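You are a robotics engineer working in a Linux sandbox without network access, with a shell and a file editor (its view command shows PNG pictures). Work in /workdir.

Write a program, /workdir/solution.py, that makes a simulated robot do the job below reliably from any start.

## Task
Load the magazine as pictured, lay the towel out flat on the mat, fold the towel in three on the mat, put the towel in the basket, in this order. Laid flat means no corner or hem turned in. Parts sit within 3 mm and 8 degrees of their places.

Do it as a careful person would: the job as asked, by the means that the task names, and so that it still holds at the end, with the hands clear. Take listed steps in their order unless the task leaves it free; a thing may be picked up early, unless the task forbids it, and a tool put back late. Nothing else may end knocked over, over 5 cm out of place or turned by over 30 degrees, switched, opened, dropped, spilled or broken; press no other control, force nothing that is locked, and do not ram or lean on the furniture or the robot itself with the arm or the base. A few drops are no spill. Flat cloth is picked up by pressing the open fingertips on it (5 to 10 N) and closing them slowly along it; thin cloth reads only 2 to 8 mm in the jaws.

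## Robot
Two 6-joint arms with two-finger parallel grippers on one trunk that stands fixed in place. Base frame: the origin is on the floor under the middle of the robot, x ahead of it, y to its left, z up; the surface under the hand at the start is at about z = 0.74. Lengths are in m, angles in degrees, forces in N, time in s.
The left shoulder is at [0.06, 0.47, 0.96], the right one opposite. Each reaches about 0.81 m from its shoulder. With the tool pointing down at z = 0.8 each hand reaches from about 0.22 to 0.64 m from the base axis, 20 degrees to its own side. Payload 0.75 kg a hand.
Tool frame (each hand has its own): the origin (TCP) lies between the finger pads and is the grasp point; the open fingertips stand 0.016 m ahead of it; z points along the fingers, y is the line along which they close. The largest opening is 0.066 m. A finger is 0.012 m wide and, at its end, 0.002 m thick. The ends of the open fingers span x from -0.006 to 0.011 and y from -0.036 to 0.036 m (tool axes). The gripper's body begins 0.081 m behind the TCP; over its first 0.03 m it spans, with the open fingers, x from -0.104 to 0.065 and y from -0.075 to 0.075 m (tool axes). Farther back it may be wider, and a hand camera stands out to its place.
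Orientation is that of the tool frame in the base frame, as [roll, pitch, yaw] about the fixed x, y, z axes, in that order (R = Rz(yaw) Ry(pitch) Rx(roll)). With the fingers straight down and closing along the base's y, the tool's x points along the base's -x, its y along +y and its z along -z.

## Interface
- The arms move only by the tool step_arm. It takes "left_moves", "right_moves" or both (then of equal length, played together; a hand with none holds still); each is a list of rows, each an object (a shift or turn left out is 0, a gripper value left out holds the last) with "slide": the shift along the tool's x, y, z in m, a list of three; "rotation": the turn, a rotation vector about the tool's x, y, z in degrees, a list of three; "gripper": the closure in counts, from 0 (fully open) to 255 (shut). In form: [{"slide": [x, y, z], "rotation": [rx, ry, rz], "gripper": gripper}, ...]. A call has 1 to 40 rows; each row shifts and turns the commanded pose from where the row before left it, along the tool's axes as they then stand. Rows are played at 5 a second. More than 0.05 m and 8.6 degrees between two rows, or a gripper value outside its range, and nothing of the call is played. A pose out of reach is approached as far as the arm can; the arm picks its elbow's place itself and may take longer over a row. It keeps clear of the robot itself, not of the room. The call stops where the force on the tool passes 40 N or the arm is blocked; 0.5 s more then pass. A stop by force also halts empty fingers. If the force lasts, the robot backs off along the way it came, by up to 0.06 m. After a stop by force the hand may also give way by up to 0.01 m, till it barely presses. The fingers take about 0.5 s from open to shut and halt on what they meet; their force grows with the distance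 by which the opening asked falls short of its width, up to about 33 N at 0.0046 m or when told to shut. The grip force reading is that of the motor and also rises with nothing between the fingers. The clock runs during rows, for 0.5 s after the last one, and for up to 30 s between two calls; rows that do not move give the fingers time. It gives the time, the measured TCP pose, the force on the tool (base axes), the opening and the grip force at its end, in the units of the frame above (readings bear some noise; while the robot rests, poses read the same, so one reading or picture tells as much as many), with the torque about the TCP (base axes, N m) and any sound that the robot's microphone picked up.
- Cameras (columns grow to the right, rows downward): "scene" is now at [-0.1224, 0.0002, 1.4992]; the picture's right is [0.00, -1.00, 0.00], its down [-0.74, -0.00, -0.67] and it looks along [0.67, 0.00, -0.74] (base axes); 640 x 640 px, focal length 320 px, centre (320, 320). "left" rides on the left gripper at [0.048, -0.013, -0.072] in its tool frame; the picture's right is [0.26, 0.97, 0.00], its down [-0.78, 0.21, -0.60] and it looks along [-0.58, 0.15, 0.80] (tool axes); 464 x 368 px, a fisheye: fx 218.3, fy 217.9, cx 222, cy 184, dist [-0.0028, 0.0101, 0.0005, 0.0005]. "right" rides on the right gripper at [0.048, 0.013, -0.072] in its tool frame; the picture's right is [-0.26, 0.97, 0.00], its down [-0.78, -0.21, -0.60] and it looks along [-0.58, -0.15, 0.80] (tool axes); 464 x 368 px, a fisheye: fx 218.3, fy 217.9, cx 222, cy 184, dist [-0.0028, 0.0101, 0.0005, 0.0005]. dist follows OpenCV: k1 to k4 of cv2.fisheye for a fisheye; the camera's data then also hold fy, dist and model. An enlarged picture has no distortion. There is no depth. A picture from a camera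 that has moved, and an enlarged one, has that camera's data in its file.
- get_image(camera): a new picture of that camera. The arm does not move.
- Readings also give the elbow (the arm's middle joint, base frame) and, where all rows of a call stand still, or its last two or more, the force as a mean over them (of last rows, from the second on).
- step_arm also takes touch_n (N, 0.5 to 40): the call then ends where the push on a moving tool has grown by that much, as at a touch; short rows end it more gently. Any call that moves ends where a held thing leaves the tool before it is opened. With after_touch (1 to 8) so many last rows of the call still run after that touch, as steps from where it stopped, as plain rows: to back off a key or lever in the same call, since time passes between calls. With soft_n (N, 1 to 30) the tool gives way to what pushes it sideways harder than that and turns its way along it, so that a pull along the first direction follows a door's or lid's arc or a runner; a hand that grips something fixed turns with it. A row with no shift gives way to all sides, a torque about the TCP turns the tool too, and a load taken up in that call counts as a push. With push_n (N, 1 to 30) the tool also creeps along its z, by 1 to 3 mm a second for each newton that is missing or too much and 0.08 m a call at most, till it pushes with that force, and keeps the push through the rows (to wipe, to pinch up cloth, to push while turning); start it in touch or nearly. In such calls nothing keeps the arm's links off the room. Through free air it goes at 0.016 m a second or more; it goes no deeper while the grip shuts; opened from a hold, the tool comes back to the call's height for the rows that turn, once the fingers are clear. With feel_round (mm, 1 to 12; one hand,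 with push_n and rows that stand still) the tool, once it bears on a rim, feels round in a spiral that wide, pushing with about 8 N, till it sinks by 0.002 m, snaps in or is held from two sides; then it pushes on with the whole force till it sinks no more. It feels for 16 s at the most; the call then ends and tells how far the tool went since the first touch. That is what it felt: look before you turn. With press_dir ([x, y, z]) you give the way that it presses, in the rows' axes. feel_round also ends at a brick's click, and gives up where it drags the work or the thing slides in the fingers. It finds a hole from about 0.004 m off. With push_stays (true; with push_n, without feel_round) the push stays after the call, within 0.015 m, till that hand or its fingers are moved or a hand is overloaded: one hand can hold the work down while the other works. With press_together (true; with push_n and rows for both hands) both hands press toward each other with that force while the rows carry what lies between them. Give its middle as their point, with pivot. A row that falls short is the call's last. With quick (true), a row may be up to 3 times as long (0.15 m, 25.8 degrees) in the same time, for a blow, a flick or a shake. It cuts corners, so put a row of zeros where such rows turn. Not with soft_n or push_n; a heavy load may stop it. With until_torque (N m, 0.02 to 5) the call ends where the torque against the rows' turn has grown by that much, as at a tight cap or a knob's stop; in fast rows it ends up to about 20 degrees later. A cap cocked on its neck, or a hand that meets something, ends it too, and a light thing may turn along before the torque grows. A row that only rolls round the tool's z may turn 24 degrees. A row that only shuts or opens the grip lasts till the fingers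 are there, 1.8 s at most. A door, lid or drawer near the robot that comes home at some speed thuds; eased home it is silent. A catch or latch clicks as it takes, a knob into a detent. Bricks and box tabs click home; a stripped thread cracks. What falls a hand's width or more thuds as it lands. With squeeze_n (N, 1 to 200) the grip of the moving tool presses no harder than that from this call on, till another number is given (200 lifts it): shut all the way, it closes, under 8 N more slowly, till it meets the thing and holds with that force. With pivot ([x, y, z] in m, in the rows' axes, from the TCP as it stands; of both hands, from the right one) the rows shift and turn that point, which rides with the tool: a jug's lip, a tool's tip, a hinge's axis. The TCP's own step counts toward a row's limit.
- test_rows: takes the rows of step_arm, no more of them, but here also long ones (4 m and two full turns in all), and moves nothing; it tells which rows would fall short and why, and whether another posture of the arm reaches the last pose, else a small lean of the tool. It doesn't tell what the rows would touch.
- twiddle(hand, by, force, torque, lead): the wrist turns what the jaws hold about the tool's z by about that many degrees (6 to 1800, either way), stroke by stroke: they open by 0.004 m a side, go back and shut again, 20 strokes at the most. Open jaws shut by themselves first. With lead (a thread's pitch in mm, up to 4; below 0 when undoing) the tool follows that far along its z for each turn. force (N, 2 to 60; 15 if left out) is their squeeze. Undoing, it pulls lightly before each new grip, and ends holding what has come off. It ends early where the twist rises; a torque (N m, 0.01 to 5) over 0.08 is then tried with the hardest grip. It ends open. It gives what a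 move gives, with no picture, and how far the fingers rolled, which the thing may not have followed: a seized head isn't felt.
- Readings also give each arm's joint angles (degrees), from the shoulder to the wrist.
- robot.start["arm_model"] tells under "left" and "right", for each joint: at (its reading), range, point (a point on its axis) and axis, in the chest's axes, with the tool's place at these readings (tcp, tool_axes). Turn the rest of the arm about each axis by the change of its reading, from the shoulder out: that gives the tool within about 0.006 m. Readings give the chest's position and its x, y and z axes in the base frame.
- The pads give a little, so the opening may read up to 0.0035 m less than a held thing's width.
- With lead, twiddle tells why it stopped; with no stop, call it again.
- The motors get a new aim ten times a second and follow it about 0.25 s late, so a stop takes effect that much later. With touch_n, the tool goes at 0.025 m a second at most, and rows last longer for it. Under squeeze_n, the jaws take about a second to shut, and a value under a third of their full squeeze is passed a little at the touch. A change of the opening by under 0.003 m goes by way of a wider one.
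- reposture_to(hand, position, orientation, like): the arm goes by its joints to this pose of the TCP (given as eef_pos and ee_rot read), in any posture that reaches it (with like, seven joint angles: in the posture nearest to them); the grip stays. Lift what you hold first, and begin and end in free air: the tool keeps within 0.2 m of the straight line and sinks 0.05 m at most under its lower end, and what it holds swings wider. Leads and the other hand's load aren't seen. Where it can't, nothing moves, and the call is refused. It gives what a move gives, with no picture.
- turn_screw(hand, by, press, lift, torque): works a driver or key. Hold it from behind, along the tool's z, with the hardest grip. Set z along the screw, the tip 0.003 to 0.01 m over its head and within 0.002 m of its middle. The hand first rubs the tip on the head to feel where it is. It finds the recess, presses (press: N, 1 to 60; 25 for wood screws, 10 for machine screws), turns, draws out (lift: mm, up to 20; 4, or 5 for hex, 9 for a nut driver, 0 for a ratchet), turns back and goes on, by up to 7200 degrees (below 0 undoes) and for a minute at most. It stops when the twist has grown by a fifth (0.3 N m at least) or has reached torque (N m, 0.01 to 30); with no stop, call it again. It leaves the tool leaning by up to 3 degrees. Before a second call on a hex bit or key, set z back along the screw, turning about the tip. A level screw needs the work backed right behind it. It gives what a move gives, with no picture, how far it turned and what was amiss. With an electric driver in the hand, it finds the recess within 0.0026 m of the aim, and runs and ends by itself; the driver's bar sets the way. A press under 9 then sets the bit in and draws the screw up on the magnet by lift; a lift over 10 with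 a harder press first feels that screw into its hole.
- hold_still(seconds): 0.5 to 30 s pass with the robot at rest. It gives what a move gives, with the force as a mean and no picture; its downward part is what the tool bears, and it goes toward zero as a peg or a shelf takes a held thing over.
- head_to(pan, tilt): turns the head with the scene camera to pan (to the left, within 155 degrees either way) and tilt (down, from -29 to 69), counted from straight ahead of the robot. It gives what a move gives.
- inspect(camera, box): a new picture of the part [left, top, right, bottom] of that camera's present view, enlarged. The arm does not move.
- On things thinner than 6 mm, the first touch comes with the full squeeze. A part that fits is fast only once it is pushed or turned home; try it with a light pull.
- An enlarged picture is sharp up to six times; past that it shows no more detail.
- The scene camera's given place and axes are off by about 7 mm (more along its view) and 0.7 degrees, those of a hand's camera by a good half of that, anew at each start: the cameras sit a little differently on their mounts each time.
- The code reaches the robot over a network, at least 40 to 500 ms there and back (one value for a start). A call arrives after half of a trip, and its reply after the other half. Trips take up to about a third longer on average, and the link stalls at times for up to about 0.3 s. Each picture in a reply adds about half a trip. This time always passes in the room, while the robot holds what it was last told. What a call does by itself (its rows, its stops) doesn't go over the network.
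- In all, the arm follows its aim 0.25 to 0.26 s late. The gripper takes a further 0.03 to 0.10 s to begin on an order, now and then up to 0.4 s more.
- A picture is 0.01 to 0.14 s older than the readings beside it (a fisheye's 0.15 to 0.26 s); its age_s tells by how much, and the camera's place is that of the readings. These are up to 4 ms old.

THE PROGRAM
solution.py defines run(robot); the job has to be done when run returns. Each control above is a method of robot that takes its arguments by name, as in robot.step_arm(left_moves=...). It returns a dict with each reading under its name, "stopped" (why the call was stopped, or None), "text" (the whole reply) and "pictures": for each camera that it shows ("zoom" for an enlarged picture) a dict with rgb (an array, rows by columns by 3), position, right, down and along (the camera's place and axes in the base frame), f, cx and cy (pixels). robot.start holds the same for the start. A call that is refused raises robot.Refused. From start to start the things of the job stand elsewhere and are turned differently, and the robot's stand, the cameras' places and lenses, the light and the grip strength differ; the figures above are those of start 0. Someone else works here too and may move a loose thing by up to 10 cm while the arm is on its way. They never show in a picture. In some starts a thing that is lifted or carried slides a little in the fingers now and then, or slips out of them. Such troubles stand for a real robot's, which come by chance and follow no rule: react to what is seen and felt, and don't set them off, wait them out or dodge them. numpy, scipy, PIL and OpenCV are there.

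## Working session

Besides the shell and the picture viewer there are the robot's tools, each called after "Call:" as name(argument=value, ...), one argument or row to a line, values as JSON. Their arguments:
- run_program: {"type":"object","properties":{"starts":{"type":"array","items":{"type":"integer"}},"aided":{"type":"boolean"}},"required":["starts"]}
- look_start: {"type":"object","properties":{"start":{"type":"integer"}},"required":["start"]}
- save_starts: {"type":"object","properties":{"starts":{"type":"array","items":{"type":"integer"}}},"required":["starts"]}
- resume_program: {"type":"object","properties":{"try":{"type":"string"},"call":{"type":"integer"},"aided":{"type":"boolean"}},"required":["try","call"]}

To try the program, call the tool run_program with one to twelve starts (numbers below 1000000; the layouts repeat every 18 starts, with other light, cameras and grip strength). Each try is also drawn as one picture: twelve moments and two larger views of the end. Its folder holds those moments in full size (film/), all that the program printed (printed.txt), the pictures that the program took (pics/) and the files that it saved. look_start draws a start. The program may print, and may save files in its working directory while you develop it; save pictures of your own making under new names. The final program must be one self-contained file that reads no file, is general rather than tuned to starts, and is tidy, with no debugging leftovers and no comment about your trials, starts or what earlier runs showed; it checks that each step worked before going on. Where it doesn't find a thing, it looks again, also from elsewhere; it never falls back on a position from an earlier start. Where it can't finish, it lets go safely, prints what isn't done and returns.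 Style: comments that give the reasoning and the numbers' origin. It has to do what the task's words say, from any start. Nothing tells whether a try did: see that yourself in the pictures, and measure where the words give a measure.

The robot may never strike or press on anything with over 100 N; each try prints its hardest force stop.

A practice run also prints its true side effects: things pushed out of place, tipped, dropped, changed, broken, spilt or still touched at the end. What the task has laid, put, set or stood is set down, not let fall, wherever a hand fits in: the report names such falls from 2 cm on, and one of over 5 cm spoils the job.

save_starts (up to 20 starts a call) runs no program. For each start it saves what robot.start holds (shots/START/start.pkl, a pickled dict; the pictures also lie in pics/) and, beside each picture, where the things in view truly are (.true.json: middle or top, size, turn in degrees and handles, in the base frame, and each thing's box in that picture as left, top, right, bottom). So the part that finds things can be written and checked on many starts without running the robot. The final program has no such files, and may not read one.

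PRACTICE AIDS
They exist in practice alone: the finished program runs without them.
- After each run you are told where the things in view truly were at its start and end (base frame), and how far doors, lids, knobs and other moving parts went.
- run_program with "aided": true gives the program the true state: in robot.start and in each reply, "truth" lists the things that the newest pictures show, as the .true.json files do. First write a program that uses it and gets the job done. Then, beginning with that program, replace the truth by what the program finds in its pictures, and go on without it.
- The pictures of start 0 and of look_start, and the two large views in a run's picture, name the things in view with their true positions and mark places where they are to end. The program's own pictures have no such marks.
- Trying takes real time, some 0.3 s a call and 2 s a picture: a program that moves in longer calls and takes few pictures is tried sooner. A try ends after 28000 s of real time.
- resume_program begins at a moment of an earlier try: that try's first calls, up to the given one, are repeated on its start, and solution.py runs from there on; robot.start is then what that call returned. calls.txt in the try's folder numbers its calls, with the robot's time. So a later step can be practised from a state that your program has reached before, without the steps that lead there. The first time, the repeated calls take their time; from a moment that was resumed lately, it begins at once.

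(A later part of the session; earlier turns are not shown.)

```bash
cd /workdir && cat src/z_main.py && cat src/h_laundry.py
```

```text
# ----------------------------------------------------------------------------
# The whole job
# ----------------------------------------------------------------------------

STEPS = {"loaded": "load the magazine", "flat": "lay the towel flat",
         "folded": "fold the towel in three", "stowed": "put the towel in the basket"}


def attempt(robot, step, *arguments):
    """Do a step; if it gives up, say why. Returns whether it came to its end."""
    try:
        step(*arguments)
    except (Trouble, robot.Refused) as reason:
        print("Giving up, as %s." % reason)
        return False
    return True


def run(robot):
    rig, done = Rig(robot), []
    try:
        room = Room(rig, calibrate(rig))
    except (Trouble, robot.Refused) as reason:
        print("Giving up, as %s." % reason)
    else:
        loader, laundry = Loader(rig, room), Laundry(rig, room)
        loaded = attempt(robot, loader.run)
        # The towel does not depend on the magazine, so it is done in any case.
        if not attempt(robot, laundry.run, done):
            attempt(robot, laundry.give_up_hold)
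        done += ["loaded"] * loaded
        attempt(robot, withdraw, rig, room, *rig.arms)
    missing = [text for step, text in STEPS.items() if step not in done]
    print("Not done: %s." % "; ".join(missing) if missing else "All four steps are done.")


# ----------------------------------------------------------------------------
# The towel: laying it flat, folding it and putting it away
# ----------------------------------------------------------------------------


def slope(span, drop):
    """(distance to go, height) along a run that lays hanging cloth down. The hand must go
    sideways faster than it sinks, or the cloth piles up under it; the last 3 cm pull it taut."""
    return [(0.03 + (span - 0.03) * share, drop * share) for share in (1, 0.75, 0.5, 0.25, 0)] + [(0, 0)]


class Laundry(Hands):
    """The three steps with the towel."""

    def __init__(self, rig, room):
        super().__init__(rig, room)
        self.ahead, self.across = self.mat.axes
        # The towel is to lie as central on the mat as the farther arm's reach to its far corner
        # allows. The mat has 3 cm to spare on each side.
        arm = max(self.arms, key=lambda arm: norm(self.mat.centre - arm.shoulder))
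        shift = np.clip((norm((self.mat.point([0.14, arm.side * 0.12]) - arm.shoulder)[:2]) - FARTHEST) / 1.4, 0, 0.028)
        self.place = Rectangle(self.mat.point([-shift, arm.side * min(shift, 0.022)]), self.mat.yaw, [TOWEL_SIDE] * 2)
        self.tried = []             # where heaps have shown corners that were taken in vain

    # --- with one corner in the hand ---

    def trail(self, inward):
        """Let the towel hang from the right hand, then lay it along the front of the table while
        moving to the right. The corner that hung lowest ends up trailing, in the left hand's reach.
        The hand turns so that the way `inward` from its pinch trails too, or the towel would twist."""
        arm, (p, R) = self.right, self.right.aim()
        # The lane begins short of the magazine and stays in sight beyond the trunk.
        lane, first = max(self.mat.centre[0] - 0.06, 0.36), np.clip(self.mat.centre[1] + 0.17, 0.05, 0.12)
        # Along it the arm points about 40 degrees to the left, and the wrist turns 140 from there.
        turned = pointing(40 + np.clip(wrap(yaw_of(R) + 90 - heading(inward) - 40), -140, 140))

        def stage(q, lean):
            return {arm: self.reaching(arm, q, tilted(turned, direction(heading(q - arm.shoulder)), lean))}

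        self.move({arm: self.reaching(arm, at_height(p, TABLE_Z + 0.15), pointing(yaw_of(R)))}, speed=0.15, swing=True)
        stages = [stage(np.array([lane, first - 0.46 + left, TABLE_Z + 0.02 + height]), 120 * height) for left, height in slope(0.46, 0.38)]
        self.move(stage(np.array([lane, (p[1] + first) / 2, TABLE_Z + 0.44]), 50), stages[0], speed=0.2, swing=True, rest=4)
        self.move(*stages[1:], speed=0.15, swing=True)

    def hold_true_corner(self, cloth):
        """Get a real corner into the right hand, and return the opposite one. What looks like a
        corner on a heap may be a fold; then the towel trails short, and its tip is taken instead."""
        corners = sorted(cloth.corners, key=cloth.doubt)
        for _ in range(3):
            # The jaws close across the hem that will later be stretched between the hands.
            corners = [c.led_by(np.cross(c.inward, UP)) for c in corners if all(norm(c.point - p) > 0.015 for p in self.tried)]
            try:
                corner, R = self.first_in_reach(self.right, corners)
            except OutOfReach:
                inward = self.take_anywhere(self.right, self.see())
            else:
                self.tried.append(corner.point)
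                self.take(self.right, corner, R)
                inward = corner.inward
            self.tried = []
            self.trail(inward)
            held = self.right.pose()[0]
            tip = self.see().farthest(lambda outline: norm(outline - held))
            # The diagonal is 0.42 m, of which the pinch and the lifted end take up to 9 cm.
            if norm(tip.point - held) > 0.325:
                return tip
            self.let_go(self.right)
            corners = [tip]
        raise Trouble("no corner of the towel was found")

    def first_in_reach(self, arm, corners):
        """The first corner on the table that a hand can take, with the hand's axes."""
        for corner in corners:
            if self.mat.local(corner.point)[0] > -TABLE_EDGE:
                try:
                    return corner, self.corner_stance(arm, corner, 90)
                except OutOfReach:
                    continue
        raise OutOfReach("no corner of the towel is in the %s hand's reach" % arm.name)

    # --- with two points in the hands ---

    def pair(self, middle, height, width, axes):
        """The stage with the hands on either side of `middle`, their bodies leaned apart if need be."""
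        for tilt in range(0, 41, 5):
            stage = {arm: self.reaching(arm, at_height(middle + arm.side * width / 2 * self.across, MAT_Z + height),
                                        tilted(axes[arm], -arm.side * self.across, tilt)) for arm in self.arms}
            if apart(*(arm_shape(arm, arm.solve(*pose)) for arm, pose in stage.items())) > 0.04:
                return stage
        raise OutOfReach("the hands are in each other's way")

    def hang(self, middle, drop, axes, most):
        """Lift the towel clear and draw the hands apart till it is taut, which shows in their
        falling behind. Returns their distance."""
        width = min(norm(self.left.pose()[0] - self.right.pose()[0]), most)
        self.move({arm: self.reaching(arm, at_height(arm.aim()[0], TABLE_Z + 0.12), arm.aim()[1]) for arm in self.arms}, speed=0.12)
        self.move(self.pair(middle, drop + 0.07, width, axes), speed=0.15, rest=2)
        while width < most:
            width += 0.012
            self.move(self.pair(middle, drop + 0.07, width, axes), speed=0.06, rest=1)
            reached = norm(self.left.pose()[0] - self.right.pose()[0])
            if width - reached > 0.007:
                return reached - 0.003
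        return width

    def lay(self, drop, most):
        """Lay what hangs between the hands on the mat, moving away from the robot. The hands end
        6 cm short of the far hem's place, as the 3 cm of cloth beyond their pinches are still
        turned back on top."""
        middle, end = self.place.point([-0.06, 0]), self.place.point([TOWEL_SIDE / 2 - 0.058, 0])
        # Both hands turn with the line between them, so that neither twists its corner.
        angle = heading(self.across) - heading(self.left.aim()[0] - self.right.aim()[0])
        axes = {arm: self.turned(arm, angle, middle + arm.side * 0.13 * self.across) for arm in self.arms}
        width = self.hang(middle, drop, axes, most)
        stages = [self.pair(end - left * self.ahead, 0.015 + height, width, axes)
                  for left, height in slope(min(end[0] - TRUNK_X - 0.02, drop + 0.06), drop)]
        self.move(stages[0], speed=0.15, rest=4)
        self.move(*stages[1:], speed=0.12)

    def open_out(self, cloth):
        """From any heap to a towel that lies roughly open, its near corners free.

        Held at a corner and on the far hem 7 cm from the opposite one, the towel hangs in two
        unequal flaps. Laid down so, the longer one is on top, and shows a corner next to the first."""
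        tip = self.hold_true_corner(cloth)
        self.take(self.left, *self.first_in_reach(self.left, [tip.hem_point(self.ahead)]))
        self.lay(0.24, 0.30)
        self.let_go(self.left)
        held = self.right.pose()[0]
        corner = self.see().farthest(lambda outline: -outline @ self.ahead)
        self.take(self.left, *self.first_in_reach(self.left, [corner.led_by(corner.point - held, (0.009, 0.014))]))
        self.lay(0.26, 0.29)
        self.let_go(*self.arms)

    def near_corners(self, cloth):
        """The ends {arm: corner} of a whole hem that faces the robot, or None."""
        best = 0.3, None
        for first in cloth.corners:
            for second in cloth.corners:
                hem = first.point - second.point
                beyond = direction(heading(hem) - 90)
                if (0.21 < norm(hem) < 0.315 and beyond @ self.ahead > 0.6 and (cloth.centre - first.point) @ beyond > 0.06
                        and first.inward @ hem < 0 < second.inward @ hem and min(first.inward @ beyond, second.inward @ beyond) > 0.3):
                    doubt = (cloth.doubt(first) + cloth.doubt(second)) / 2 + 1.5 * abs(norm(hem) - TOWEL_SIDE) + 0.1 * (1 - beyond @ self.ahead)
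                    if doubt < best[0]:
                        best = doubt, {self.left: first, self.right: second}
        return best[1]

    def near_tips(self, cloth):
        """The near corners {arm: corner} of a towel that lies nearly open. One that is turned in
        is taken where the outline next to it would have it."""
        box, corners = cloth.box(), dict(zip(self.arms, cloth.tips()[::-1]))
        for arm, tip in corners.items():
            if abs(tip.angle - 90) > 22:
                legs = box.axes * [[1], [-arm.side]]
                nearby = (np.vstack([side[:80] for side in tip.sides]) - tip.point) @ legs.T
                tip.moved(tip.point + nearby.min(0) @ legs, legs)
        return corners

    def lay_again(self, corners):
        """Take the near hem's ends and lay the towel anew. The pinches close across that hem:
        their pleats then run along it, and the towel hangs at its full width."""
        beyond = np.cross(corners[self.left].point - corners[self.right].point, UP)
        axes, beside = {}, [parked(self.right)]
        for arm in self.arms:
            axes[arm] = self.corner_stance(arm, corners[arm].led_by(beyond, (0.009, 0.014)), 30, beside)
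            beside = self.corner_grip(corners[arm], axes[arm]).course()
        for arm in self.arms:
            self.take(arm, corners[arm], axes[arm])
        self.lay(0.26, 0.29)
        self.let_go(*self.arms)

    def turn_out(self, cloth, done):
        """Turn out the flap that laying leaves on the far hem. One fingertip holds the towel while
        the other slides against the flap's edge; once a part has tipped over, the rest follows.
        The line is the one where most is missing, or near the middle, and not among those `done`.
        Returns whether there was one."""
        box = cloth.box()
        lines = [(far - near + 0.1 * abs(station), station, near, far)
                 for station, near, far in cloth.spans(0, np.linspace(-1, 1, 21) * (box.size[1] / 2 - 0.025))
                 if 0.012 < TOWEL_SIDE - (far - near) < 0.09 and all(abs(s - station) > 0.03 for s in done)]
        for _, station, near, far in sorted(lines):
            # The raised fold hides about 8 mm of the flap's width; the stroke begins 2 cm before its edge.
            flap = max(TOWEL_SIDE - (far - near), 0.022) + 0.008
            done.append(station)
            if self.stroke(cloth, box.point([far - flap - 0.02, station]), box.axes[0], (0.02 + 1.3 * flap, 0.012 + 2 * flap),
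                           box.point([near + 0.025, station]), 0.04):
                return True
            done.pop()
        return False

    def smooth(self, cloth, done):
        """Pull the towel taut where it is narrowest, across or lengthwise, on a line that is not
        among those `done`. Returns whether there was one."""
        box = cloth.box()
        lines = [(high - low, axis, station, low, high) for axis in (0, 1)
                 for station, low, high in cloth.spans(axis, np.linspace(-1, 1, 13) * (box.size[1 - axis] / 2 - 0.018))
                 if TOWEL_SIDE - (high - low) > 0.008 and all(a != axis or abs(s - station) > 0.03 for a, s in done)]
        for _, axis, station, low, high in sorted(lines):
            middle, along = box.centre + station * box.axes[1 - axis], box.axes[axis]
            # What the whole box lacks is made up mostly on the side that is wrinkled.
            rough = np.array([cloth.unevenness(middle + 0.7 * hem * along, 0.045) for hem in (high, low)]) ** 2
            ends = box.size[axis] / 2 + (TOWEL_SIDE - box.size[axis]) * rough / rough.sum()
            ways = [(middle + (hem - sign * 0.012) * along, middle + sign * (end - 0.008) * along)
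                    for sign, hem, end in zip((1, -1), (high, low), ends)]
            done.append((axis, station))
            try:
                self.tug(dict(zip(self.arms if axis == 1 or station > 0 else self.arms[::-1], ways)))
                return True
            except OutOfReach:
                done.pop()
        return False

    def flick(self, cloth, tips, done):
        """Sweep a fingertip outwards over the first of these corners that is not among those `done`.
        A tip that has curled up stays so even while the towel hangs. Returns whether there was one."""
        for tip in tips:
            if all(norm(tip.point - point) > 0.05 for point in done):
                done.append(tip.point)
                inward = unit(cloth.centre - tip.point)
                return self.stroke(cloth, tip.point + 0.04 * inward, -inward, (0.05, 0.065), cloth.centre, 0)
        return False

    def touch_up(self, cloth, lenience, strokes, flicks, tugs):
        """Mend one fault of a towel that is spread out; the lists note what has been done since
        it was laid. Returns False if there is nothing that a fingertip could do."""
        tips = cloth.tips()
        blunt = np.array([tip.bluntness() for tip in tips]) / lenience
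        if blunt[2:].max() > 1:
            return self.flick(cloth, [tips[k] for k in (2, 3) if blunt[k] > 1], flicks)
        if not cloth.lies_flat(lenience) and len(strokes) < 3 and self.turn_out(cloth, strokes):
            return True
        if cloth.share < 0.94:
            return False
        if self.flick(cloth, [tips[k] for k in (0, 1) if blunt[k] > 1], flicks):
            return True
        return blunt.max() < 1.2 and len(tugs) < 2 and self.smooth(cloth, tugs)

    def lay_flat(self):
        """Work on the towel till it is seen flat on the mat, and return it as seen."""
        layings, mishaps, (strokes, flicks, tugs) = 0, 0, ([], [], [])
        while layings < 24 and mishaps < 20:
            try:
                cloth = self.see()
                # Each pinch leaves a slight curl, so after many layings a tip may stay some millimetres shorter.
                lenience = np.interp(layings, [5, 11], [1, 1.4])
                # The mat's edge is only 4 mm high, and a hem may reach a little over it.
                placed = self.mat.outside(cloth.outline).max() < 0.012
                flat = placed and cloth.lies_flat(lenience)
                if flat and cloth.share > 0.98:
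                    return cloth
                if layings and placed and cloth.is_spread() and self.touch_up(cloth, lenience, strokes, flicks, tugs):
                    continue
                if flat:
                    return cloth
                # A hem that has been held and has not opened the towel was a fold.
                corners = self.near_tips(cloth) if cloth.share > 0.78 else cloth.share > (0.62 if layings else 0.5) and self.near_corners(cloth)
                layings, strokes, flicks, tugs = layings + 1, [], [], []
                # What five layings by the hem have not shaken out, a fresh start may.
                if corners and layings % 6:
                    self.lay_again(corners)
                else:
                    self.open_out(cloth)
            except Trouble as trouble:
                mishaps += 1
                self.recover(trouble)
        raise Trouble("the towel would not lie flat")

    # --- folding ---

    def fold(self, cloth):
        """Fold in three like a Z, in one motion: both side hems are pinched a third from the far
        end, and that line is carried over to the near hem. The far third follows and ends on top."""
        box = cloth.box()
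        ahead, third = box.axes[0], box.size[0] / 3
        radius = third - PINCH / 2
        # The hand rolls with the cloth by 25 degrees, or less where the trunk is in its way.
        roll = np.clip(450 * (box.centre[0] - box.size[0] / 2 - TRUNK_X - 0.09), 0, 25)

        def grip(arm, R):
            return self.grip_for(box.point([third / 2, arm.side * (box.size[1] / 2 - 0.018)]), R, PINCH, -ahead)

        def arc(arm, R):
            """About the first crease."""
            poses = []
            for angle in (45, 70, 90, 115, 140, 160, 180):
                p = box.point([-third / 2 + radius * np.cos(np.radians(angle)), arm.side * (box.size[1] / 2 - 0.018)])
                height = max(0.005 + radius * np.sin(np.radians(angle)), 0.02)
                poses.append(self.reaching(arm, at_height(p, MAT_Z + height), tilted(pointing(yaw_of(R), 4), ahead, roll * angle / 180)))
            return poses

        axes, beside = {}, [parked(self.right)]
        for arm in self.arms:
            axes[arm] = self.stance(arm, lambda R: grip(arm, R).course() + arc(arm, R), box.yaw - 90 * arm.side, 30, 12, PINCH, beside)
            beside = grip(arm, axes[arm]).poses(2)
        grips = {arm: grip(arm, axes[arm]) for arm in self.arms}
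        for arm in self.arms:
            self.hover(arm, grips[arm].pose(PINCH), PINCH)
        self.check_unmoved(cloth)
        if not (self.pinch(grips) or self.pinch({arm: grip(arm, axes[arm]) for arm in self.arms if arm not in self.grips})):
            raise Trouble("a side of the towel was not caught")
        arcs = {arm: arc(arm, axes[arm]) for arm in self.arms}
        self.move(*[dict(zip(arcs, poses)) for poses in zip(*arcs.values())], speed=0.08)
        self.let_go(*self.arms)

    # --- the basket ---

    def way_into_basket(self, R):
        """The poses that let the hanging strip's tail down by the basket's left end, and draw the
        rest along to 3 cm short of its right end. The fingers stay as near to the axes R as they can."""
        arm, basket = self.right, self.room.basket

        def pose(u, height):
            # At the end of its reach the hand keeps to the basket's near side, where there is 3 cm to spare.
            p = at_height(basket.point([u, -0.012]), MAT_Z + height)
            reach = at_height(p - arm.shoulder, 0)
            return self.reaching(arm, p - np.clip(norm(reach) - FARTHEST - 0.012, 0, 0.035) * unit(reach), R)

        for first in np.arange(-0.24, -0.07, 0.01):
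            tail = basket.point([first - 0.08, 0.06]) + 0.05 * UP
            if self.room.gap(tail[None]) > 0.01 or first > -0.17:
                try:
                    poses = [pose(first, 0.325), pose(first, 0.275), pose(0.4 * first, 0.225)]
                except OutOfReach:
                    continue
                # The wrist turns wildly where it is nearly straight.
                if all(arm.solve(*high)[4] > np.radians(20) for high in poses):
                    return poses + [pose(0.02, 0.15), pose(0.08, 0.075), pose(0.122, 0.03), pose(0.112, 0.025)]
        raise OutOfReach("the basket is too far away")

    def stow(self, cloth):
        """Take the strip's right end and draw it over the basket's left rim. Its tail stays in
        touch with the table, which keeps the layers together."""
        arm, box = self.right, cloth.box()
        across, opening = box.axes[1], 0.064
        edge = box.point([-0.008, -box.size[1] / 2])

        def grip(R):
            return self.grip_for(edge + (opening / 2 - 0.006) * across, R, opening, across, STACK_STEP)

        R = self.stance(arm, lambda R: grip(R).course() + [raised(grip(R).pose(0), 0.1)], box.yaw, 0, 24, opening / 2)
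        stages = [{arm: pose} for pose in self.way_into_basket(rot_z(np.radians(self.room.basket.yaw + 90 - box.yaw)) @ R)]
        self.hover(arm, grip(R).pose(opening), MAX_OPENING)
        self.check_unmoved(cloth)
        if not self.pinch({arm: grip(R)}, 6):
            raise Trouble("the folded towel was not caught")
        p, held = arm.aim()
        lift = [{arm: (p + along * across + height * UP, held)} for along, height in ((-0.015, 0), (0.01, 0.04), (0.04, 0.08))]
        self.move(*lift[1:], speed=0.08, rest=1)
        # A layer that was missed still lies where the strip's near corner was, in the head's sight.
        view = self.rig.look_over(edge + 0.06 * across, 0.13)
        spots = box.point([[u - box.size[0] / 2, v - box.size[1] / 2] for u in np.arange(0.01, 0.035, 0.005) for v in np.arange(0.015, 0.06, 0.005)])
        if np.mean(sample(redness(view.rgb), view.project(spots)) > RED) > 0.15:
            self.move(*lift[1::-1], speed=0.08)
            self.let_go(arm)
            raise Trouble("the towel's lowest layer was not caught")
        self.move({arm: self.reaching(arm, at_height(p + 0.05 * across, MAT_Z + 0.2), R)},
                  {arm: self.reaching(arm, at_height(p + 0.05 * across + 0.04 * box.axes[0], MAT_Z + 0.34), R)}, stages[0], speed=0.12, swing=True, rest=4)
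        self.move(*stages[1:], speed=0.1)
        self.let_go(arm)

    def is_folded(self, cloth):
        """Whether the towel is a strip a third as wide as it is long. The top layer's hem may
        stand up, and then seems 2 cm further away."""
        width, length = cloth.box().size
        return 0.085 < width < 0.135 and 0.27 < length < 0.325 and cloth.share < 0.42

    def is_stowed(self):
        """Whether the towel lies at full length inside the basket's rim."""
        cloth = self.see()
        # What lies inside is seen through the rim's opening; the basket's place is good to 8 mm.
        outline = cloth.view.on_plane(cloth.view.project(cloth.outline), BASKET_RIM_Z)
        return self.room.basket.outside(outline).max() < 0.008 and cloth.box().size.max() > 0.24

    def find_basket(self):
        """The basket as it stands now."""
        for _ in range(2):
            basket = find_basket(self.rig.look())
            if basket:
                self.room.basket = basket
                return basket
        raise Trouble("the basket was not found")

    def fold_and_stow(self, cloth, done):
        """From a flat or a folded towel on; the list `done` is kept of the steps that hold."""
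        if "folded" not in done:
            self.fold(cloth)
            cloth = self.see()
            if not (self.is_folded(cloth) and self.mat.outside(cloth.outline).max() < 0.02):
                raise Trouble("the fold came out crooked")
            done.append("folded")
        self.find_basket()
        self.stow(cloth)
        if not self.is_stowed():
            done.remove("folded")
            raise Trouble("the towel does not lie well in the basket")
        done.append("stowed")

    def run(self, done):
        """Do the three steps. A fold that has come undone means starting from a flat towel again."""
        for _ in range(8):
            if not ("folded" in done and self.is_folded(cloth := self.see())):
                done.clear()
                cloth = self.lay_flat()
                done.append("flat")
            try:
                return self.fold_and_stow(cloth, done)
            except Trouble as trouble:
                self.recover(trouble)
        raise Trouble("the towel would not be folded and put away")
```

Call:
run_program(
  starts=[37,70,59,61,63,66,68,69,71,54,57,58],
)

```text
start 37: the program ran to its end; ended at 562 s after 390 calls; force stops 0; side effects: none; picture: runs/055_start37/film.png
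truly, at the start (base frame, m): plain weld tip middle [0.4, 0.258, 0.751], turned 65.0 degrees; plain weld tip middle [0.288, 0.26, 0.751], turned 141.0 degrees; plain weld tip middle [0.398, 0.2, 0.751], turned -165.0 degrees; plain weld tip middle [0.334, 0.504, 0.751], turned -12.0 degrees; plain weld tip middle [0.36, 0.211, 0.751], turned 131.0 degrees; coated weld tip middle [0.41, 0.501, 0.751], turned 39.0 degrees; coated weld tip middle [0.351, 0.316, 0.751], turned 142.0 degrees; coated weld tip middle [0.31, 0.56, 0.751], turned -12.0 degrees; coated weld tip middle [0.367, 0.451, 0.751], turned 69.0 degrees; coated weld tip middle [0.277, 0.199, 0.751], turned 178.0 degrees; magazine cover middle [0.528, 0.396, 0.75], turned -57.0 degrees; towel middle [0.36, -0.33, 0.757], its own corners [[0.392, -0.277, 0.755], [0.42, -0.413, 0.741], [0.398, -0.365, 0.764], [0.282, -0.239, 0.741]], 28% lying open; mat top [0.42, -0.025, 0.744], turned -90.0 degrees; basket top [0.679, -0.298, 0.744], turned -115.0 degrees
truly, at the end (base frame, m): plain weld tip middle [0.517, 0.3, 0.775], turned 65.0 degrees; plain weld tip middle [0.462, 0.3, 0.775], turned 171.0 degrees; plain weld tip middle [0.535, 0.276, 0.775], turned -166.0 degrees; plain weld tip middle [0.445, 0.276, 0.775], turned -42.0 degrees; plain weld tip middle [0.49, 0.309, 0.775], turned 147.0 degrees; coated weld tip middle [0.535, 0.247, 0.775], turned 38.0 degrees; coated weld tip middle [0.49, 0.215, 0.775], turned 157.0 degrees; coated weld tip middle [0.445, 0.248, 0.775], turned -72.0 degrees; coated weld tip middle [0.462, 0.224, 0.775], turned 39.0 degrees; coated weld tip middle [0.517, 0.224, 0.775], turned -167.0 degrees; magazine cover middle [0.528, 0.396, 0.75], turned -57.0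 degrees; towel middle [0.675, -0.311, 0.75], its own corners [[0.792, -0.228, 0.745], [0.702, -0.161, 0.745], [0.594, -0.398, 0.745], [0.628, -0.455, 0.748]], 36% lying open; mat top [0.42, -0.025, 0.744], turned -90.0 degrees; basket top [0.679, -0.298, 0.744], turned -115.0 degrees
Giving up, as the cover is not on the magazine.
Not done: load the magazine.
wall 1088

start 70: the program ran to its end; ended at 962 s after 569 calls; force stops 0; side effects: none; picture: runs/055_start70/film.png
truly, at the start (base frame, m): plain weld tip middle [0.454, 0.174, 0.751], turned 103.0 degrees; plain weld tip middle [0.366, 0.259, 0.751], turned 112.0 degrees; plain weld tip middle [0.347, 0.199, 0.751], turned 166.0 degrees; plain weld tip middle [0.39, 0.201, 0.751], turned 4.0 degrees; plain weld tip middle [0.472, 0.321, 0.751], turned -178.0 degrees; coated weld tip middle [0.325, 0.145, 0.751], turned -131.0 degrees; coated weld tip middle [0.44, 0.216, 0.751], turned 79.0 degrees; coated weld tip middle [0.33, 0.42, 0.751], turned 175.0 degrees; coated weld tip middle [0.461, 0.272, 0.751], turned -91.0 degrees; coated weld tip middle [0.594, 0.322, 0.751], turned 77.0 degrees; magazine cover middle [0.529, 0.496, 0.75], turned -38.0 degrees; towel middle [0.425, -0.426, 0.759], its own corners [[0.422, -0.411, 0.741], [0.453, -0.508, 0.761], [0.386, -0.546, 0.741], [0.391, -0.309, 0.742]], 32% lying open; mat top [0.47, -0.075, 0.744], turned -90.0 degrees; basket top [0.751, -0.405, 0.744], turned -65.0 degrees
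truly, at the end (base frame, m): plain weld tip middle [0.584, 0.227, 0.775], turned 103.0 degrees; plain weld tip middle [0.512, 0.25, 0.775], turned -164.0 degrees; plain weld tip middle [0.54, 0.259, 0.775], turned 20.0 degrees; coated weld tip middle [0.512, 0.174, 0.775], turned -116.0 degrees; coated weld tip middle [0.567, 0.174, 0.775], turned 78.0 degrees; magazine cover middle [0.54, 0.212, 0.798], turned -68.0 degrees; towel middle [0.771, -0.421, 0.748], its own corners [[0.768, -0.272, 0.759], [0.849, -0.547, 0.763], [0.766, -0.565, 0.747], [0.678, -0.307, 0.754]], 35% lying open; mat top [0.47, -0.075, 0.744], turned -90.0 degrees; basket top [0.751, -0.405, 0.744], turned -65.0 degrees
All four steps are done.
wall 1759

start 59: the program ran to its end; ended at 1381 s after 831 calls; force stops 0; side effects: none; picture: runs/055_start59/film.png
truly, at the start (base frame, m): plain weld tip middle [0.389, 0.132, 0.751], turned -145.0 degrees; plain weld tip middle [0.304, 0.164, 0.751], turned 139.0 degrees; plain weld tip middle [0.282, 0.103, 0.751], turned 98.0 degrees; plain weld tip middle [0.272, 0.254, 0.751], turned -67.0 degrees; plain weld tip middle [0.345, 0.191, 0.751], turned 173.0 degrees; coated weld tip middle [0.348, 0.143, 0.751], turned -19.0 degrees; coated weld tip middle [0.336, 0.352, 0.751], turned 48.0 degrees; coated weld tip middle [0.281, 0.217, 0.751], turned 81.0 degrees; coated weld tip middle [0.283, 0.3, 0.751], turned -116.0 degrees; coated weld tip middle [0.33, 0.309, 0.751], turned 51.0 degrees; magazine cover middle [0.489, 0.378, 0.75], turned -173.0 degrees; towel middle [0.385, -0.507, 0.76], its own corners [[0.385, -0.482, 0.741], [0.403, -0.596, 0.741], [0.406, -0.61, 0.743], [0.316, -0.433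, 0.745]], 29% lying open; mat top [0.42, -0.125, 0.744], turned -90.0 degrees; basket top [0.564, -0.529, 0.744], turned -85.0 degrees
truly, at the end (base frame, m): plain weld tip middle [0.535, 0.177, 0.775], turned -130.0 degrees; plain weld tip middle [0.445, 0.177, 0.775], turned 139.0 degrees; plain weld tip middle [0.518, 0.2, 0.775], turned 128.0 degrees; plain weld tip middle [0.462, 0.2, 0.775], turned -52.0 degrees; plain weld tip middle [0.49, 0.209, 0.775], turned 173.0 degrees; coated weld tip middle [0.518, 0.124, 0.775], turned -19.0 degrees; coated weld tip middle [0.462, 0.123, 0.775], turned 33.0 degrees; coated weld tip middle [0.534, 0.148, 0.775], turned 81.0 degrees; coated weld tip middle [0.445, 0.148, 0.775], turned -119.0 degrees; coated weld tip middle [0.49, 0.115, 0.775], turned 66.0 degrees; magazine cover middle [0.49, 0.161, 0.798], turned 172.0 degrees; towel middle [0.566, -0.538, 0.75], its own corners [[0.517, -0.654, 0.745], [0.533, -0.388, 0.745], [0.596, -0.405, 0.758], [0.606, -0.684, 0.763]], 34% lying open; mat top [0.42, -0.125, 0.744], turned -90.0 degrees; basket top [0.564, -0.529, 0.744], turned -85.0 degrees
All four steps are done.
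wall 2958

start 61: the program ran to its end; ended at 1824 s after 879 calls; force stops 0; side effects: none; picture: runs/055_start61/film.png
truly, at the start (base frame, m): plain weld tip middle [0.338, 0.272, 0.751], turned -152.0 degrees; plain weld tip middle [0.37, 0.498, 0.751], turned 174.0 degrees; plain weld tip middle [0.246, 0.309, 0.751], turned -43.0 degrees; plain weld tip middle [0.24, 0.545, 0.751], turned -50.0 degrees; plain weld tip middle [0.315, 0.197, 0.751], turned -67.0 degrees; coated weld tip middle [0.38, 0.424, 0.751], turned 173.0 degrees; coated weld tip middle [0.248, 0.203, 0.751], turned 169.0 degrees; coated weld tip middle [0.442, 0.51, 0.751], turned 61.0 degrees; coated weld tip middle [0.41, 0.283, 0.751], turned -2.0 degrees; coated weld tip middle [0.272, 0.415, 0.751], turned 107.0 degrees; magazine cover middle [0.555, 0.456, 0.75], turned 59.0 degrees; towel middle [0.359, -0.375, 0.758], its own corners [[0.371, -0.365, 0.742], [0.358, -0.475, 0.741], [0.317, -0.5, 0.751], [0.304, -0.279, 0.741]], 37% lying open; mat top [0.42, -0.025, 0.744], turned -90.0 degrees; basket top [0.681, -0.318, 0.744], turned -97.0 degrees; basket middle [0.681, -0.318, 0.76], turned -97.0 degrees
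truly, at the end (base frame, m): plain weld tip middle [0.517, 0.3, 0.775], turned -153.0 degrees; plain weld tip middle [0.534, 0.276, 0.775], turned -52.0 degrees; coated weld tip middle [0.49, 0.215, 0.775], turned 154.0 degrees; magazine cover middle [0.489, 0.262, 0.798], turned 44.0 degrees; towel middle [0.675, -0.34, 0.751], its own corners [[0.734, -0.212, 0.754], [0.696, -0.191, 0.755], [0.599, -0.461, 0.745], [0.684, -0.476, 0.758]], 34% lying open; mat top [0.42, -0.025, 0.744], turned -90.0 degrees; basket top [0.681, -0.318, 0.744], turned -97.0 degrees
Trying again, as no corner of the towel was found.
All four steps are done.
wall 3925

start 63: the program ran to its end; ended at 1450 s after 768 calls; force stops 2, the hardest at 40 N; side effects: none; picture: runs/055_start63/film.png
truly, at the start (base frame, m): plain weld tip middle [0.314, 0.238, 0.751], turned 111.0 degrees; plain weld tip middle [0.317, 0.282, 0.751], turned -37.0 degrees; plain weld tip middle [0.281, 0.539, 0.751], turned -37.0 degrees; plain weld tip middle [0.491, 0.401, 0.751], turned 167.0 degrees; plain weld tip middle [0.395, 0.302, 0.751], turned -171.0 degrees; coated weld tip middle [0.389, 0.246, 0.751], turned -81.0 degrees; coated weld tip middle [0.532, 0.379, 0.751], turned 155.0 degrees; coated weld tip middle [0.416, 0.404, 0.751], turned -46.0 degrees; coated weld tip middle [0.337, 0.358, 0.751], turned -165.0 degrees; coated weld tip middle [0.29, 0.338, 0.751], turned -124.0 degrees; magazine cover middle [0.654, 0.415, 0.75], turned -61.0 degrees; towel middle [0.388, -0.425, 0.758], its own corners [[0.4, -0.396, 0.745], [0.428, -0.503, 0.741], [0.435, -0.525, 0.743], [0.286, -0.363, 0.743]], 31% lying open; mat top [0.47, -0.025, 0.744],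 turned -90.0 degrees; basket top [0.738, -0.393, 0.744], turned -103.0 degrees
truly, at the end (base frame, m): plain weld tip middle [0.54, 0.309, 0.775], turned 141.0 degrees; plain weld tip middle [0.512, 0.3, 0.775], turned -23.0 degrees; coated weld tip middle [0.567, 0.224, 0.775], turned -82.0 degrees; coated weld tip middle [0.585, 0.248, 0.775], turned 156.0 degrees; coated weld tip middle [0.54, 0.215, 0.775], turned -46.0 degrees; magazine cover middle [0.54, 0.262, 0.798], turned 60.0 degrees; towel middle [0.737, -0.394, 0.748], its own corners [[0.652, -0.519, 0.745], [0.737, -0.536, 0.764], [0.839, -0.285, 0.748], [0.717, -0.238, 0.745]], 39% lying open; mat top [0.47, -0.025, 0.744], turned -90.0 degrees; basket top [0.738, -0.393, 0.744], turned -103.0 degrees
Trying again, as a move was cut short (stopped in row 12 (left hand): the force on the tool passed its limit at 40 N (the readings are from after the stop); the commanded pose is now the measured one).
Trying again, as a move was cut short (stopped in row 10 (left hand): the force on the tool passed its limit at 40 N (the readings are from after the stop); the commanded pose is now the measured one).
All four steps are done.
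wall 2820

start 66: the program ran to its end; ended at 768 s after 539 calls; force stops 0; side effects: none; picture: runs/055_start66/film.png
truly, at the start (base frame, m): plain weld tip middle [0.592, 0.374, 0.751], turned -171.0 degrees; plain weld tip middle [0.461, 0.468, 0.751], turned 170.0 degrees; plain weld tip middle [0.562, 0.465, 0.751], turned 171.0 degrees; plain weld tip middle [0.515, 0.436, 0.751], turned 6.0 degrees; coated weld tip middle [0.436, 0.27, 0.751], turned 121.0 degrees; coated weld tip middle [0.478, 0.231, 0.751], turned -17.0 degrees; coated weld tip middle [0.412, 0.15, 0.751], turned -105.0 degrees; coated weld tip middle [0.428, 0.228, 0.751], turned -52.0 degrees; coated weld tip middle [0.45, 0.352, 0.751], turned -47.0 degrees; magazine cover middle [0.699, 0.447, 0.75], turned -59.0 degrees; towel middle [0.484, -0.377, 0.758], its own corners [[0.477, -0.354, 0.741], [0.525, -0.459, 0.741], [0.521, -0.489, 0.747], [0.403, -0.283, 0.741]], 32% lying open; mat top [0.57, -0.075, 0.744], turned -90.0 degrees; basket top [0.686, -0.462, 0.744], turned -89.0 degrees
truly, at the end (base frame, m): coated weld tip middle [0.667, 0.174, 0.775], turned -107.0 degrees; magazine cover middle [0.64, 0.212, 0.799], turned -73.0 degrees; towel middle [0.674, -0.475, 0.75], its own corners [[0.631, -0.335, 0.745], [0.72, -0.346, 0.747], [0.712, -0.521, 0.758], [0.647, -0.574, 0.777]], 30% lying open; mat top [0.57, -0.075, 0.744], turned -90.0 degrees; basket top [0.686, -0.462, 0.744], turned -89.0 degrees
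All four steps are done.
wall 1490

start 68: the program ran to its end; ended at 907 s after 553 calls; force stops 0; side effects: none; picture: runs/055_start68/film.png
truly, at the start (base frame, m): plain weld tip middle [0.318, 0.16, 0.751], turned -127.0 degrees; plain weld tip middle [0.36, 0.315, 0.751], turned 39.0 degrees; plain weld tip middle [0.544, 0.253, 0.751], turned 90.0 degrees; plain weld tip middle [0.325, 0.225, 0.751], turned -168.0 degrees; plain weld tip middle [0.368, 0.136, 0.751], turned 161.0 degrees; coated weld tip middle [0.266, 0.185, 0.751], turned 94.0 degrees; coated weld tip middle [0.345, 0.371, 0.751], turned 133.0 degrees; coated weld tip middle [0.233, 0.246, 0.751], turned -44.0 degrees; coated weld tip middle [0.25, 0.124, 0.751], turned 116.0 degrees; coated weld tip middle [0.418, 0.078, 0.751], turned 28.0 degrees; magazine cover middle [0.536, 0.406, 0.75], turned -4.0 degrees; towel middle [0.358, -0.502, 0.757], its own corners [[0.39, -0.454, 0.749], [0.408, -0.581, 0.741], [0.414, -0.606, 0.742], [0.264, -0.425, 0.744]], 32% lying open; mat top [0.42, -0.125, 0.744], turned -90.0 degrees; basket top [0.696, -0.384, 0.744], turned -110.0 degrees
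truly, at the end (base frame, m): plain weld tip middle [0.49, 0.209, 0.775], turned -127.0 degrees; plain weld tip middle [0.517, 0.2, 0.775], turned 177.0 degrees; coated weld tip middle [0.49, 0.115, 0.775], turned 125.0 degrees; coated weld tip middle [0.462, 0.124, 0.775], turned 117.0 degrees; coated weld tip middle [0.446, 0.147, 0.775], turned 46.0 degrees; coated weld tip middle [0.517, 0.124, 0.775], turned 116.0 degrees; coated weld tip middle [0.535, 0.148, 0.775], turned 59.0 degrees; magazine cover middle [0.49, 0.162, 0.798], turned -19.0 degrees; towel middle [0.683, -0.393, 0.751], its own corners [[0.742, -0.255, 0.745], [0.776, -0.282, 0.765], [0.653, -0.538, 0.749], [0.603, -0.511, 0.745]], 35% lying open; mat top [0.42, -0.125, 0.744], turned -90.0 degrees; basket top [0.696, -0.384, 0.744], turned -110.0 degrees
All four steps are done.
wall 1682

start 69: the program ran to its end; ended at 485 s after 306 calls; force stops 0; side effects: none; picture: runs/055_start69/film.png
truly, at the start (base frame, m): plain weld tip middle [0.416, 0.276, 0.751], turned 77.0 degrees; plain weld tip middle [0.362, 0.317, 0.751], turned -92.0 degrees; plain weld tip middle [0.465, 0.21, 0.751], turned -135.0 degrees; plain weld tip middle [0.457, 0.267, 0.751], turned -119.0 degrees; coated weld tip middle [0.36, 0.534, 0.751], turned 97.0 degrees; coated weld tip middle [0.523, 0.372, 0.751], turned 76.0 degrees; coated weld tip middle [0.519, 0.409, 0.751], turned 34.0 degrees; coated weld tip middle [0.427, 0.452, 0.751], turned 135.0 degrees; coated weld tip middle [0.433, 0.348, 0.751], turned 72.0 degrees; magazine cover middle [0.558, 0.552, 0.75], turned 118.0 degrees; towel middle [0.486, -0.307, 0.755], its own corners [[0.48, -0.284, 0.741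], [0.524, -0.386, 0.752], [0.493, -0.429, 0.767], [0.398, -0.186, 0.747]], 31% lying open; mat top [0.52, -0.025, 0.744], turned -90.0 degrees; basket top [0.686, -0.421, 0.744], turned -110.0 degrees
truly, at the end (base frame, m): plain weld tip middle [0.562, 0.3, 0.775], turned 92.0 degrees; plain weld tip middle [0.635, 0.277, 0.775], turned -139.0 degrees; plain weld tip middle [0.545, 0.277, 0.775], turned -91.0 degrees; plain weld tip middle [0.617, 0.3, 0.775], turned -134.0 degrees; plain weld tip middle [0.59, 0.309, 0.775], turned -103.0 degrees; coated weld tip middle [0.36, 0.534, 0.751], turned 97.0 degrees; coated weld tip middle [0.634, 0.248, 0.775], turned 77.0 degrees; coated weld tip middle [0.617, 0.224, 0.775], turned 19.0 degrees; coated weld tip middle [0.562, 0.224, 0.775], turned 104.0 degrees; coated weld tip middle [0.59, 0.215, 0.775], turned 69.0 degrees; magazine cover middle [0.558, 0.552, 0.75], turned 118.0 degrees; towel middle [0.486, -0.307, 0.755], its own corners [[0.48, -0.284, 0.741], [0.524, -0.386, 0.752], [0.493, -0.429, 0.767], [0.398, -0.186, 0.747]], 31% lying open; mat top [0.52, -0.025, 0.744], turned -90.0 degrees; basket top [0.686, -0.421, 0.744], turned -110.0 degrees; leaflet middle [0.865, 0.293, 0.873], turned -98.0 degrees
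EXC ValueError('matmul: Input operand 1 does not have enough dimensions (has 0, gufunc core with signature (n?,k),(k,m?)->(n?,m?) requires 1)') ['attempt', 'run', 'load', 'load_one', 'g', 'stand_up', 'travel', 'leaned_out']
wall 709

start 71: the program ran to its end; ended at 1644 s after 962 calls; force stops 1, the hardest at 55 N; side effects: none; picture: runs/055_start71/film.png
truly, at the start (base frame, m): plain weld tip middle [0.292, 0.269, 0.751], turned -113.0 degrees; plain weld tip middle [0.407, 0.136, 0.751], turned 141.0 degrees; plain weld tip middle [0.25, 0.337, 0.751], turned 139.0 degrees; plain weld tip middle [0.226, 0.111, 0.751], turned -94.0 degrees; plain weld tip middle [0.574, 0.177, 0.751], turned 163.0 degrees; coated weld tip middle [0.336, 0.263, 0.751], turned 178.0 degrees; coated weld tip middle [0.263, 0.171, 0.751], turned 49.0 degrees; coated weld tip middle [0.29, 0.209, 0.751], turned -46.0 degrees; coated weld tip middle [0.528, 0.327, 0.751], turned -6.0 degrees; coated weld tip middle [0.404, 0.195, 0.751], turned 30.0 degrees; magazine cover middle [0.422, 0.467, 0.75], turned -69.0 degrees; towel middle [0.329, -0.49, 0.76], its own corners [[0.324, -0.488, 0.741], [0.338, -0.573, 0.741], [0.339, -0.609, 0.743], [0.281, -0.401, 0.741]], 30% lying open; mat top [0.42, -0.125, 0.744], turned -90.0 degrees; basket top [0.575, -0.555, 0.744], turned -75.0 degrees
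truly, at the end (base frame, m): plain weld tip middle [0.445, 0.177, 0.775], turned -114.0 degrees; plain weld tip middle [0.518, 0.2, 0.775], turned 131.0 degrees; plain weld tip middle [0.462, 0.2, 0.775], turned 139.0 degrees; plain weld tip middle [0.49, 0.209, 0.775], turned -110.0 degrees; coated weld tip middle [0.446, 0.147, 0.775], turned 178.0 degrees; coated weld tip middle [0.49, 0.115, 0.775], turned 94.0 degrees; magazine cover middle [0.49, 0.162, 0.798], turned -99.0 degrees; towel middle [0.565, -0.56, 0.75], its own corners [[0.56, -0.415, 0.761], [0.652, -0.683, 0.763], [0.548, -0.685, 0.759], [0.515, -0.411, 0.745]], 35% lying open; mat top [0.42, -0.125, 0.744], turned -90.0 degrees; basket top [0.575, -0.555, 0.744], turned -75.0 degrees
All four steps are done.
wall 3466

start 54: the program ran to its end; ended at 588 s after 422 calls; force stops 0; side effects: none; picture: runs/055_start54/film.png
truly, at the start (base frame, m): plain weld tip middle [0.448, 0.213, 0.751], turned 18.0 degrees; plain weld tip middle [0.494, 0.366, 0.751], turned -99.0 degrees; plain weld tip middle [0.407, 0.33, 0.751], turned 72.0 degrees; plain weld tip middle [0.455, 0.5, 0.751], turned 86.0 degrees; plain weld tip middle [0.417, 0.292, 0.751], turned 19.0 degrees; coated weld tip middle [0.507, 0.184, 0.751], turned -117.0 degrees; coated weld tip middle [0.344, 0.35, 0.751], turned -109.0 degrees; coated weld tip middle [0.396, 0.485, 0.751], turned -16.0 degrees; coated weld tip middle [0.432, 0.372, 0.751], turned 55.0 degrees; coated weld tip middle [0.478, 0.319, 0.751], turned 169.0 degrees; magazine cover middle [0.62, 0.415, 0.75], turned 9.0 degrees; towel middle [0.464, -0.33, 0.759], its own corners [[0.489, -0.303, 0.741], [0.511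, -0.411, 0.741], [0.496, -0.441, 0.748], [0.361, -0.245, 0.741]], 35% lying open; mat top [0.52, -0.025, 0.744], turned -90.0 degrees; basket top [0.672, -0.422, 0.744], turned -93.0 degrees
truly, at the end (base frame, m): plain weld tip middle [0.634, 0.276, 0.775], turned 34.0 degrees; coated weld tip middle [0.634, 0.247, 0.775], turned -146.0 degrees; magazine cover middle [0.59, 0.261, 0.798], turned 9.0 degrees; towel middle [0.667, -0.443, 0.749], its own corners [[0.73, -0.315, 0.753], [0.644, -0.288, 0.747], [0.614, -0.579, 0.745], [0.69, -0.592, 0.747]], 34% lying open; mat top [0.52, -0.025, 0.744], turned -90.0 degrees; basket top [0.672, -0.422, 0.744], turned -93.0 degrees
All four steps are done.
wall 1133

start 57: the program ran to its end; ended at 639 s after 414 calls; force stops 0; side effects: none; picture: runs/055_start57/film.png
truly, at the start (base frame, m): plain weld tip middle [0.277, 0.416, 0.751], turned 130.0 degrees; plain weld tip middle [0.435, 0.277, 0.751], turned 61.0 degrees; plain weld tip middle [0.351, 0.239, 0.751], turned 175.0 degrees; plain weld tip middle [0.413, 0.113, 0.751], turned -146.0 degrees; plain weld tip middle [0.443, 0.503, 0.751], turned 48.0 degrees; coated weld tip middle [0.597, 0.302, 0.751], turned -82.0 degrees; coated weld tip middle [0.312, 0.184, 0.751], turned 34.0 degrees; coated weld tip middle [0.333, 0.367, 0.751], turned -130.0 degrees; coated weld tip middle [0.54, 0.346, 0.751], turned -92.0 degrees; coated weld tip middle [0.379, 0.183, 0.751], turned -144.0 degrees; magazine cover middle [0.583, 0.433, 0.75], turned 178.0 degrees; towel middle [0.388, -0.435, 0.759], its own corners [[0.42, -0.399, 0.743], [0.448, -0.516, 0.741], [0.439, -0.53, 0.748], [0.251, -0.4, 0.741]], 36%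 lying open; mat top [0.47, -0.075, 0.744], turned -90.0 degrees; basket top [0.676, -0.469, 0.744], turned -106.0 degrees
truly, at the end (base frame, m): plain weld tip middle [0.513, 0.25, 0.775], turned -170.0 degrees; plain weld tip middle [0.585, 0.226, 0.775], turned -131.0 degrees; coated weld tip middle [0.585, 0.197, 0.775], turned -82.0 degrees; coated weld tip middle [0.512, 0.174, 0.775], turned 36.0 degrees; coated weld tip middle [0.495, 0.197, 0.775], turned -145.0 degrees; coated weld tip middle [0.567, 0.173, 0.775], turned -107.0 degrees; coated weld tip middle [0.54, 0.165, 0.775], turned -114.0 degrees; magazine cover middle [0.54, 0.212, 0.798], turned 163.0 degrees; towel middle [0.659, -0.484, 0.748], its own corners [[0.662, -0.331, 0.745], [0.588, -0.611, 0.745], [0.662, -0.631, 0.753], [0.743, -0.369, 0.75]], 36% lying open; mat top [0.47, -0.075, 0.744], turned -90.0 degrees; basket top [0.676, -0.469, 0.744], turned -106.0 degrees
All four steps are done.
wall 1264

start 58: the program ran to its end; ended at 1940 s after 972 calls; force stops 0; side effects: none; picture: runs/055_start58/film.png
truly, at the start (base frame, m): plain weld tip middle [0.481, 0.337, 0.751], turned -141.0 degrees; plain weld tip middle [0.431, 0.247, 0.751], turned 91.0 degrees; plain weld tip middle [0.353, 0.518, 0.751], turned -9.0 degrees; plain weld tip middle [0.606, 0.483, 0.751], turned -155.0 degrees; plain weld tip middle [0.369, 0.361, 0.751], turned 0.0 degrees; coated weld tip middle [0.643, 0.438, 0.751], turned -155.0 degrees; coated weld tip middle [0.434, 0.323, 0.751], turned 5.0 degrees; coated weld tip middle [0.469, 0.423, 0.751], turned -52.0 degrees; coated weld tip middle [0.489, 0.287, 0.751], turned 59.0 degrees; coated weld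 tip middle [0.368, 0.27, 0.751], turned -109.0 degrees; magazine cover middle [0.56, 0.587, 0.75], turned 166.0 degrees; towel middle [0.432, -0.29, 0.757], its own corners [[0.434, -0.263, 0.741], [0.479, -0.368, 0.741], [0.487, -0.38, 0.785], [0.339, -0.237, 0.741]], 31% lying open; mat top [0.52, 0.025, 0.744], turned -90.0 degrees; basket top [0.755, -0.368, 0.744], turned -97.0 degrees
truly, at the end (base frame, m): plain weld tip middle [0.59, 0.359, 0.775], turned 109.0 degrees; coated weld tip middle [0.562, 0.274, 0.775], turned 4.0 degrees; coated weld tip middle [0.59, 0.265, 0.775], turned -52.0 degrees; coated weld tip middle [0.617, 0.274, 0.775], turned 58.0 degrees; coated weld tip middle [0.545, 0.297, 0.775], turned -109.0 degrees; magazine cover middle [0.59, 0.312, 0.799], turned 134.0 degrees; towel middle [0.529, 0.034, 0.746], its own corners [[0.379, -0.102, 0.745], [0.577, -0.103, 0.747], [0.689, 0.156, 0.763], [0.409, 0.184, 0.745]], 86% lying open; mat top [0.52, 0.025, 0.744], turned -90.0 degrees; basket top [0.755, -0.368, 0.744], turned -97.0 degrees
Trying again, as the towel's corner is not where it was.
EXC SystemError('limit') ['attempt', 'run', 'lay_flat', 'g']
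wall 3697
```

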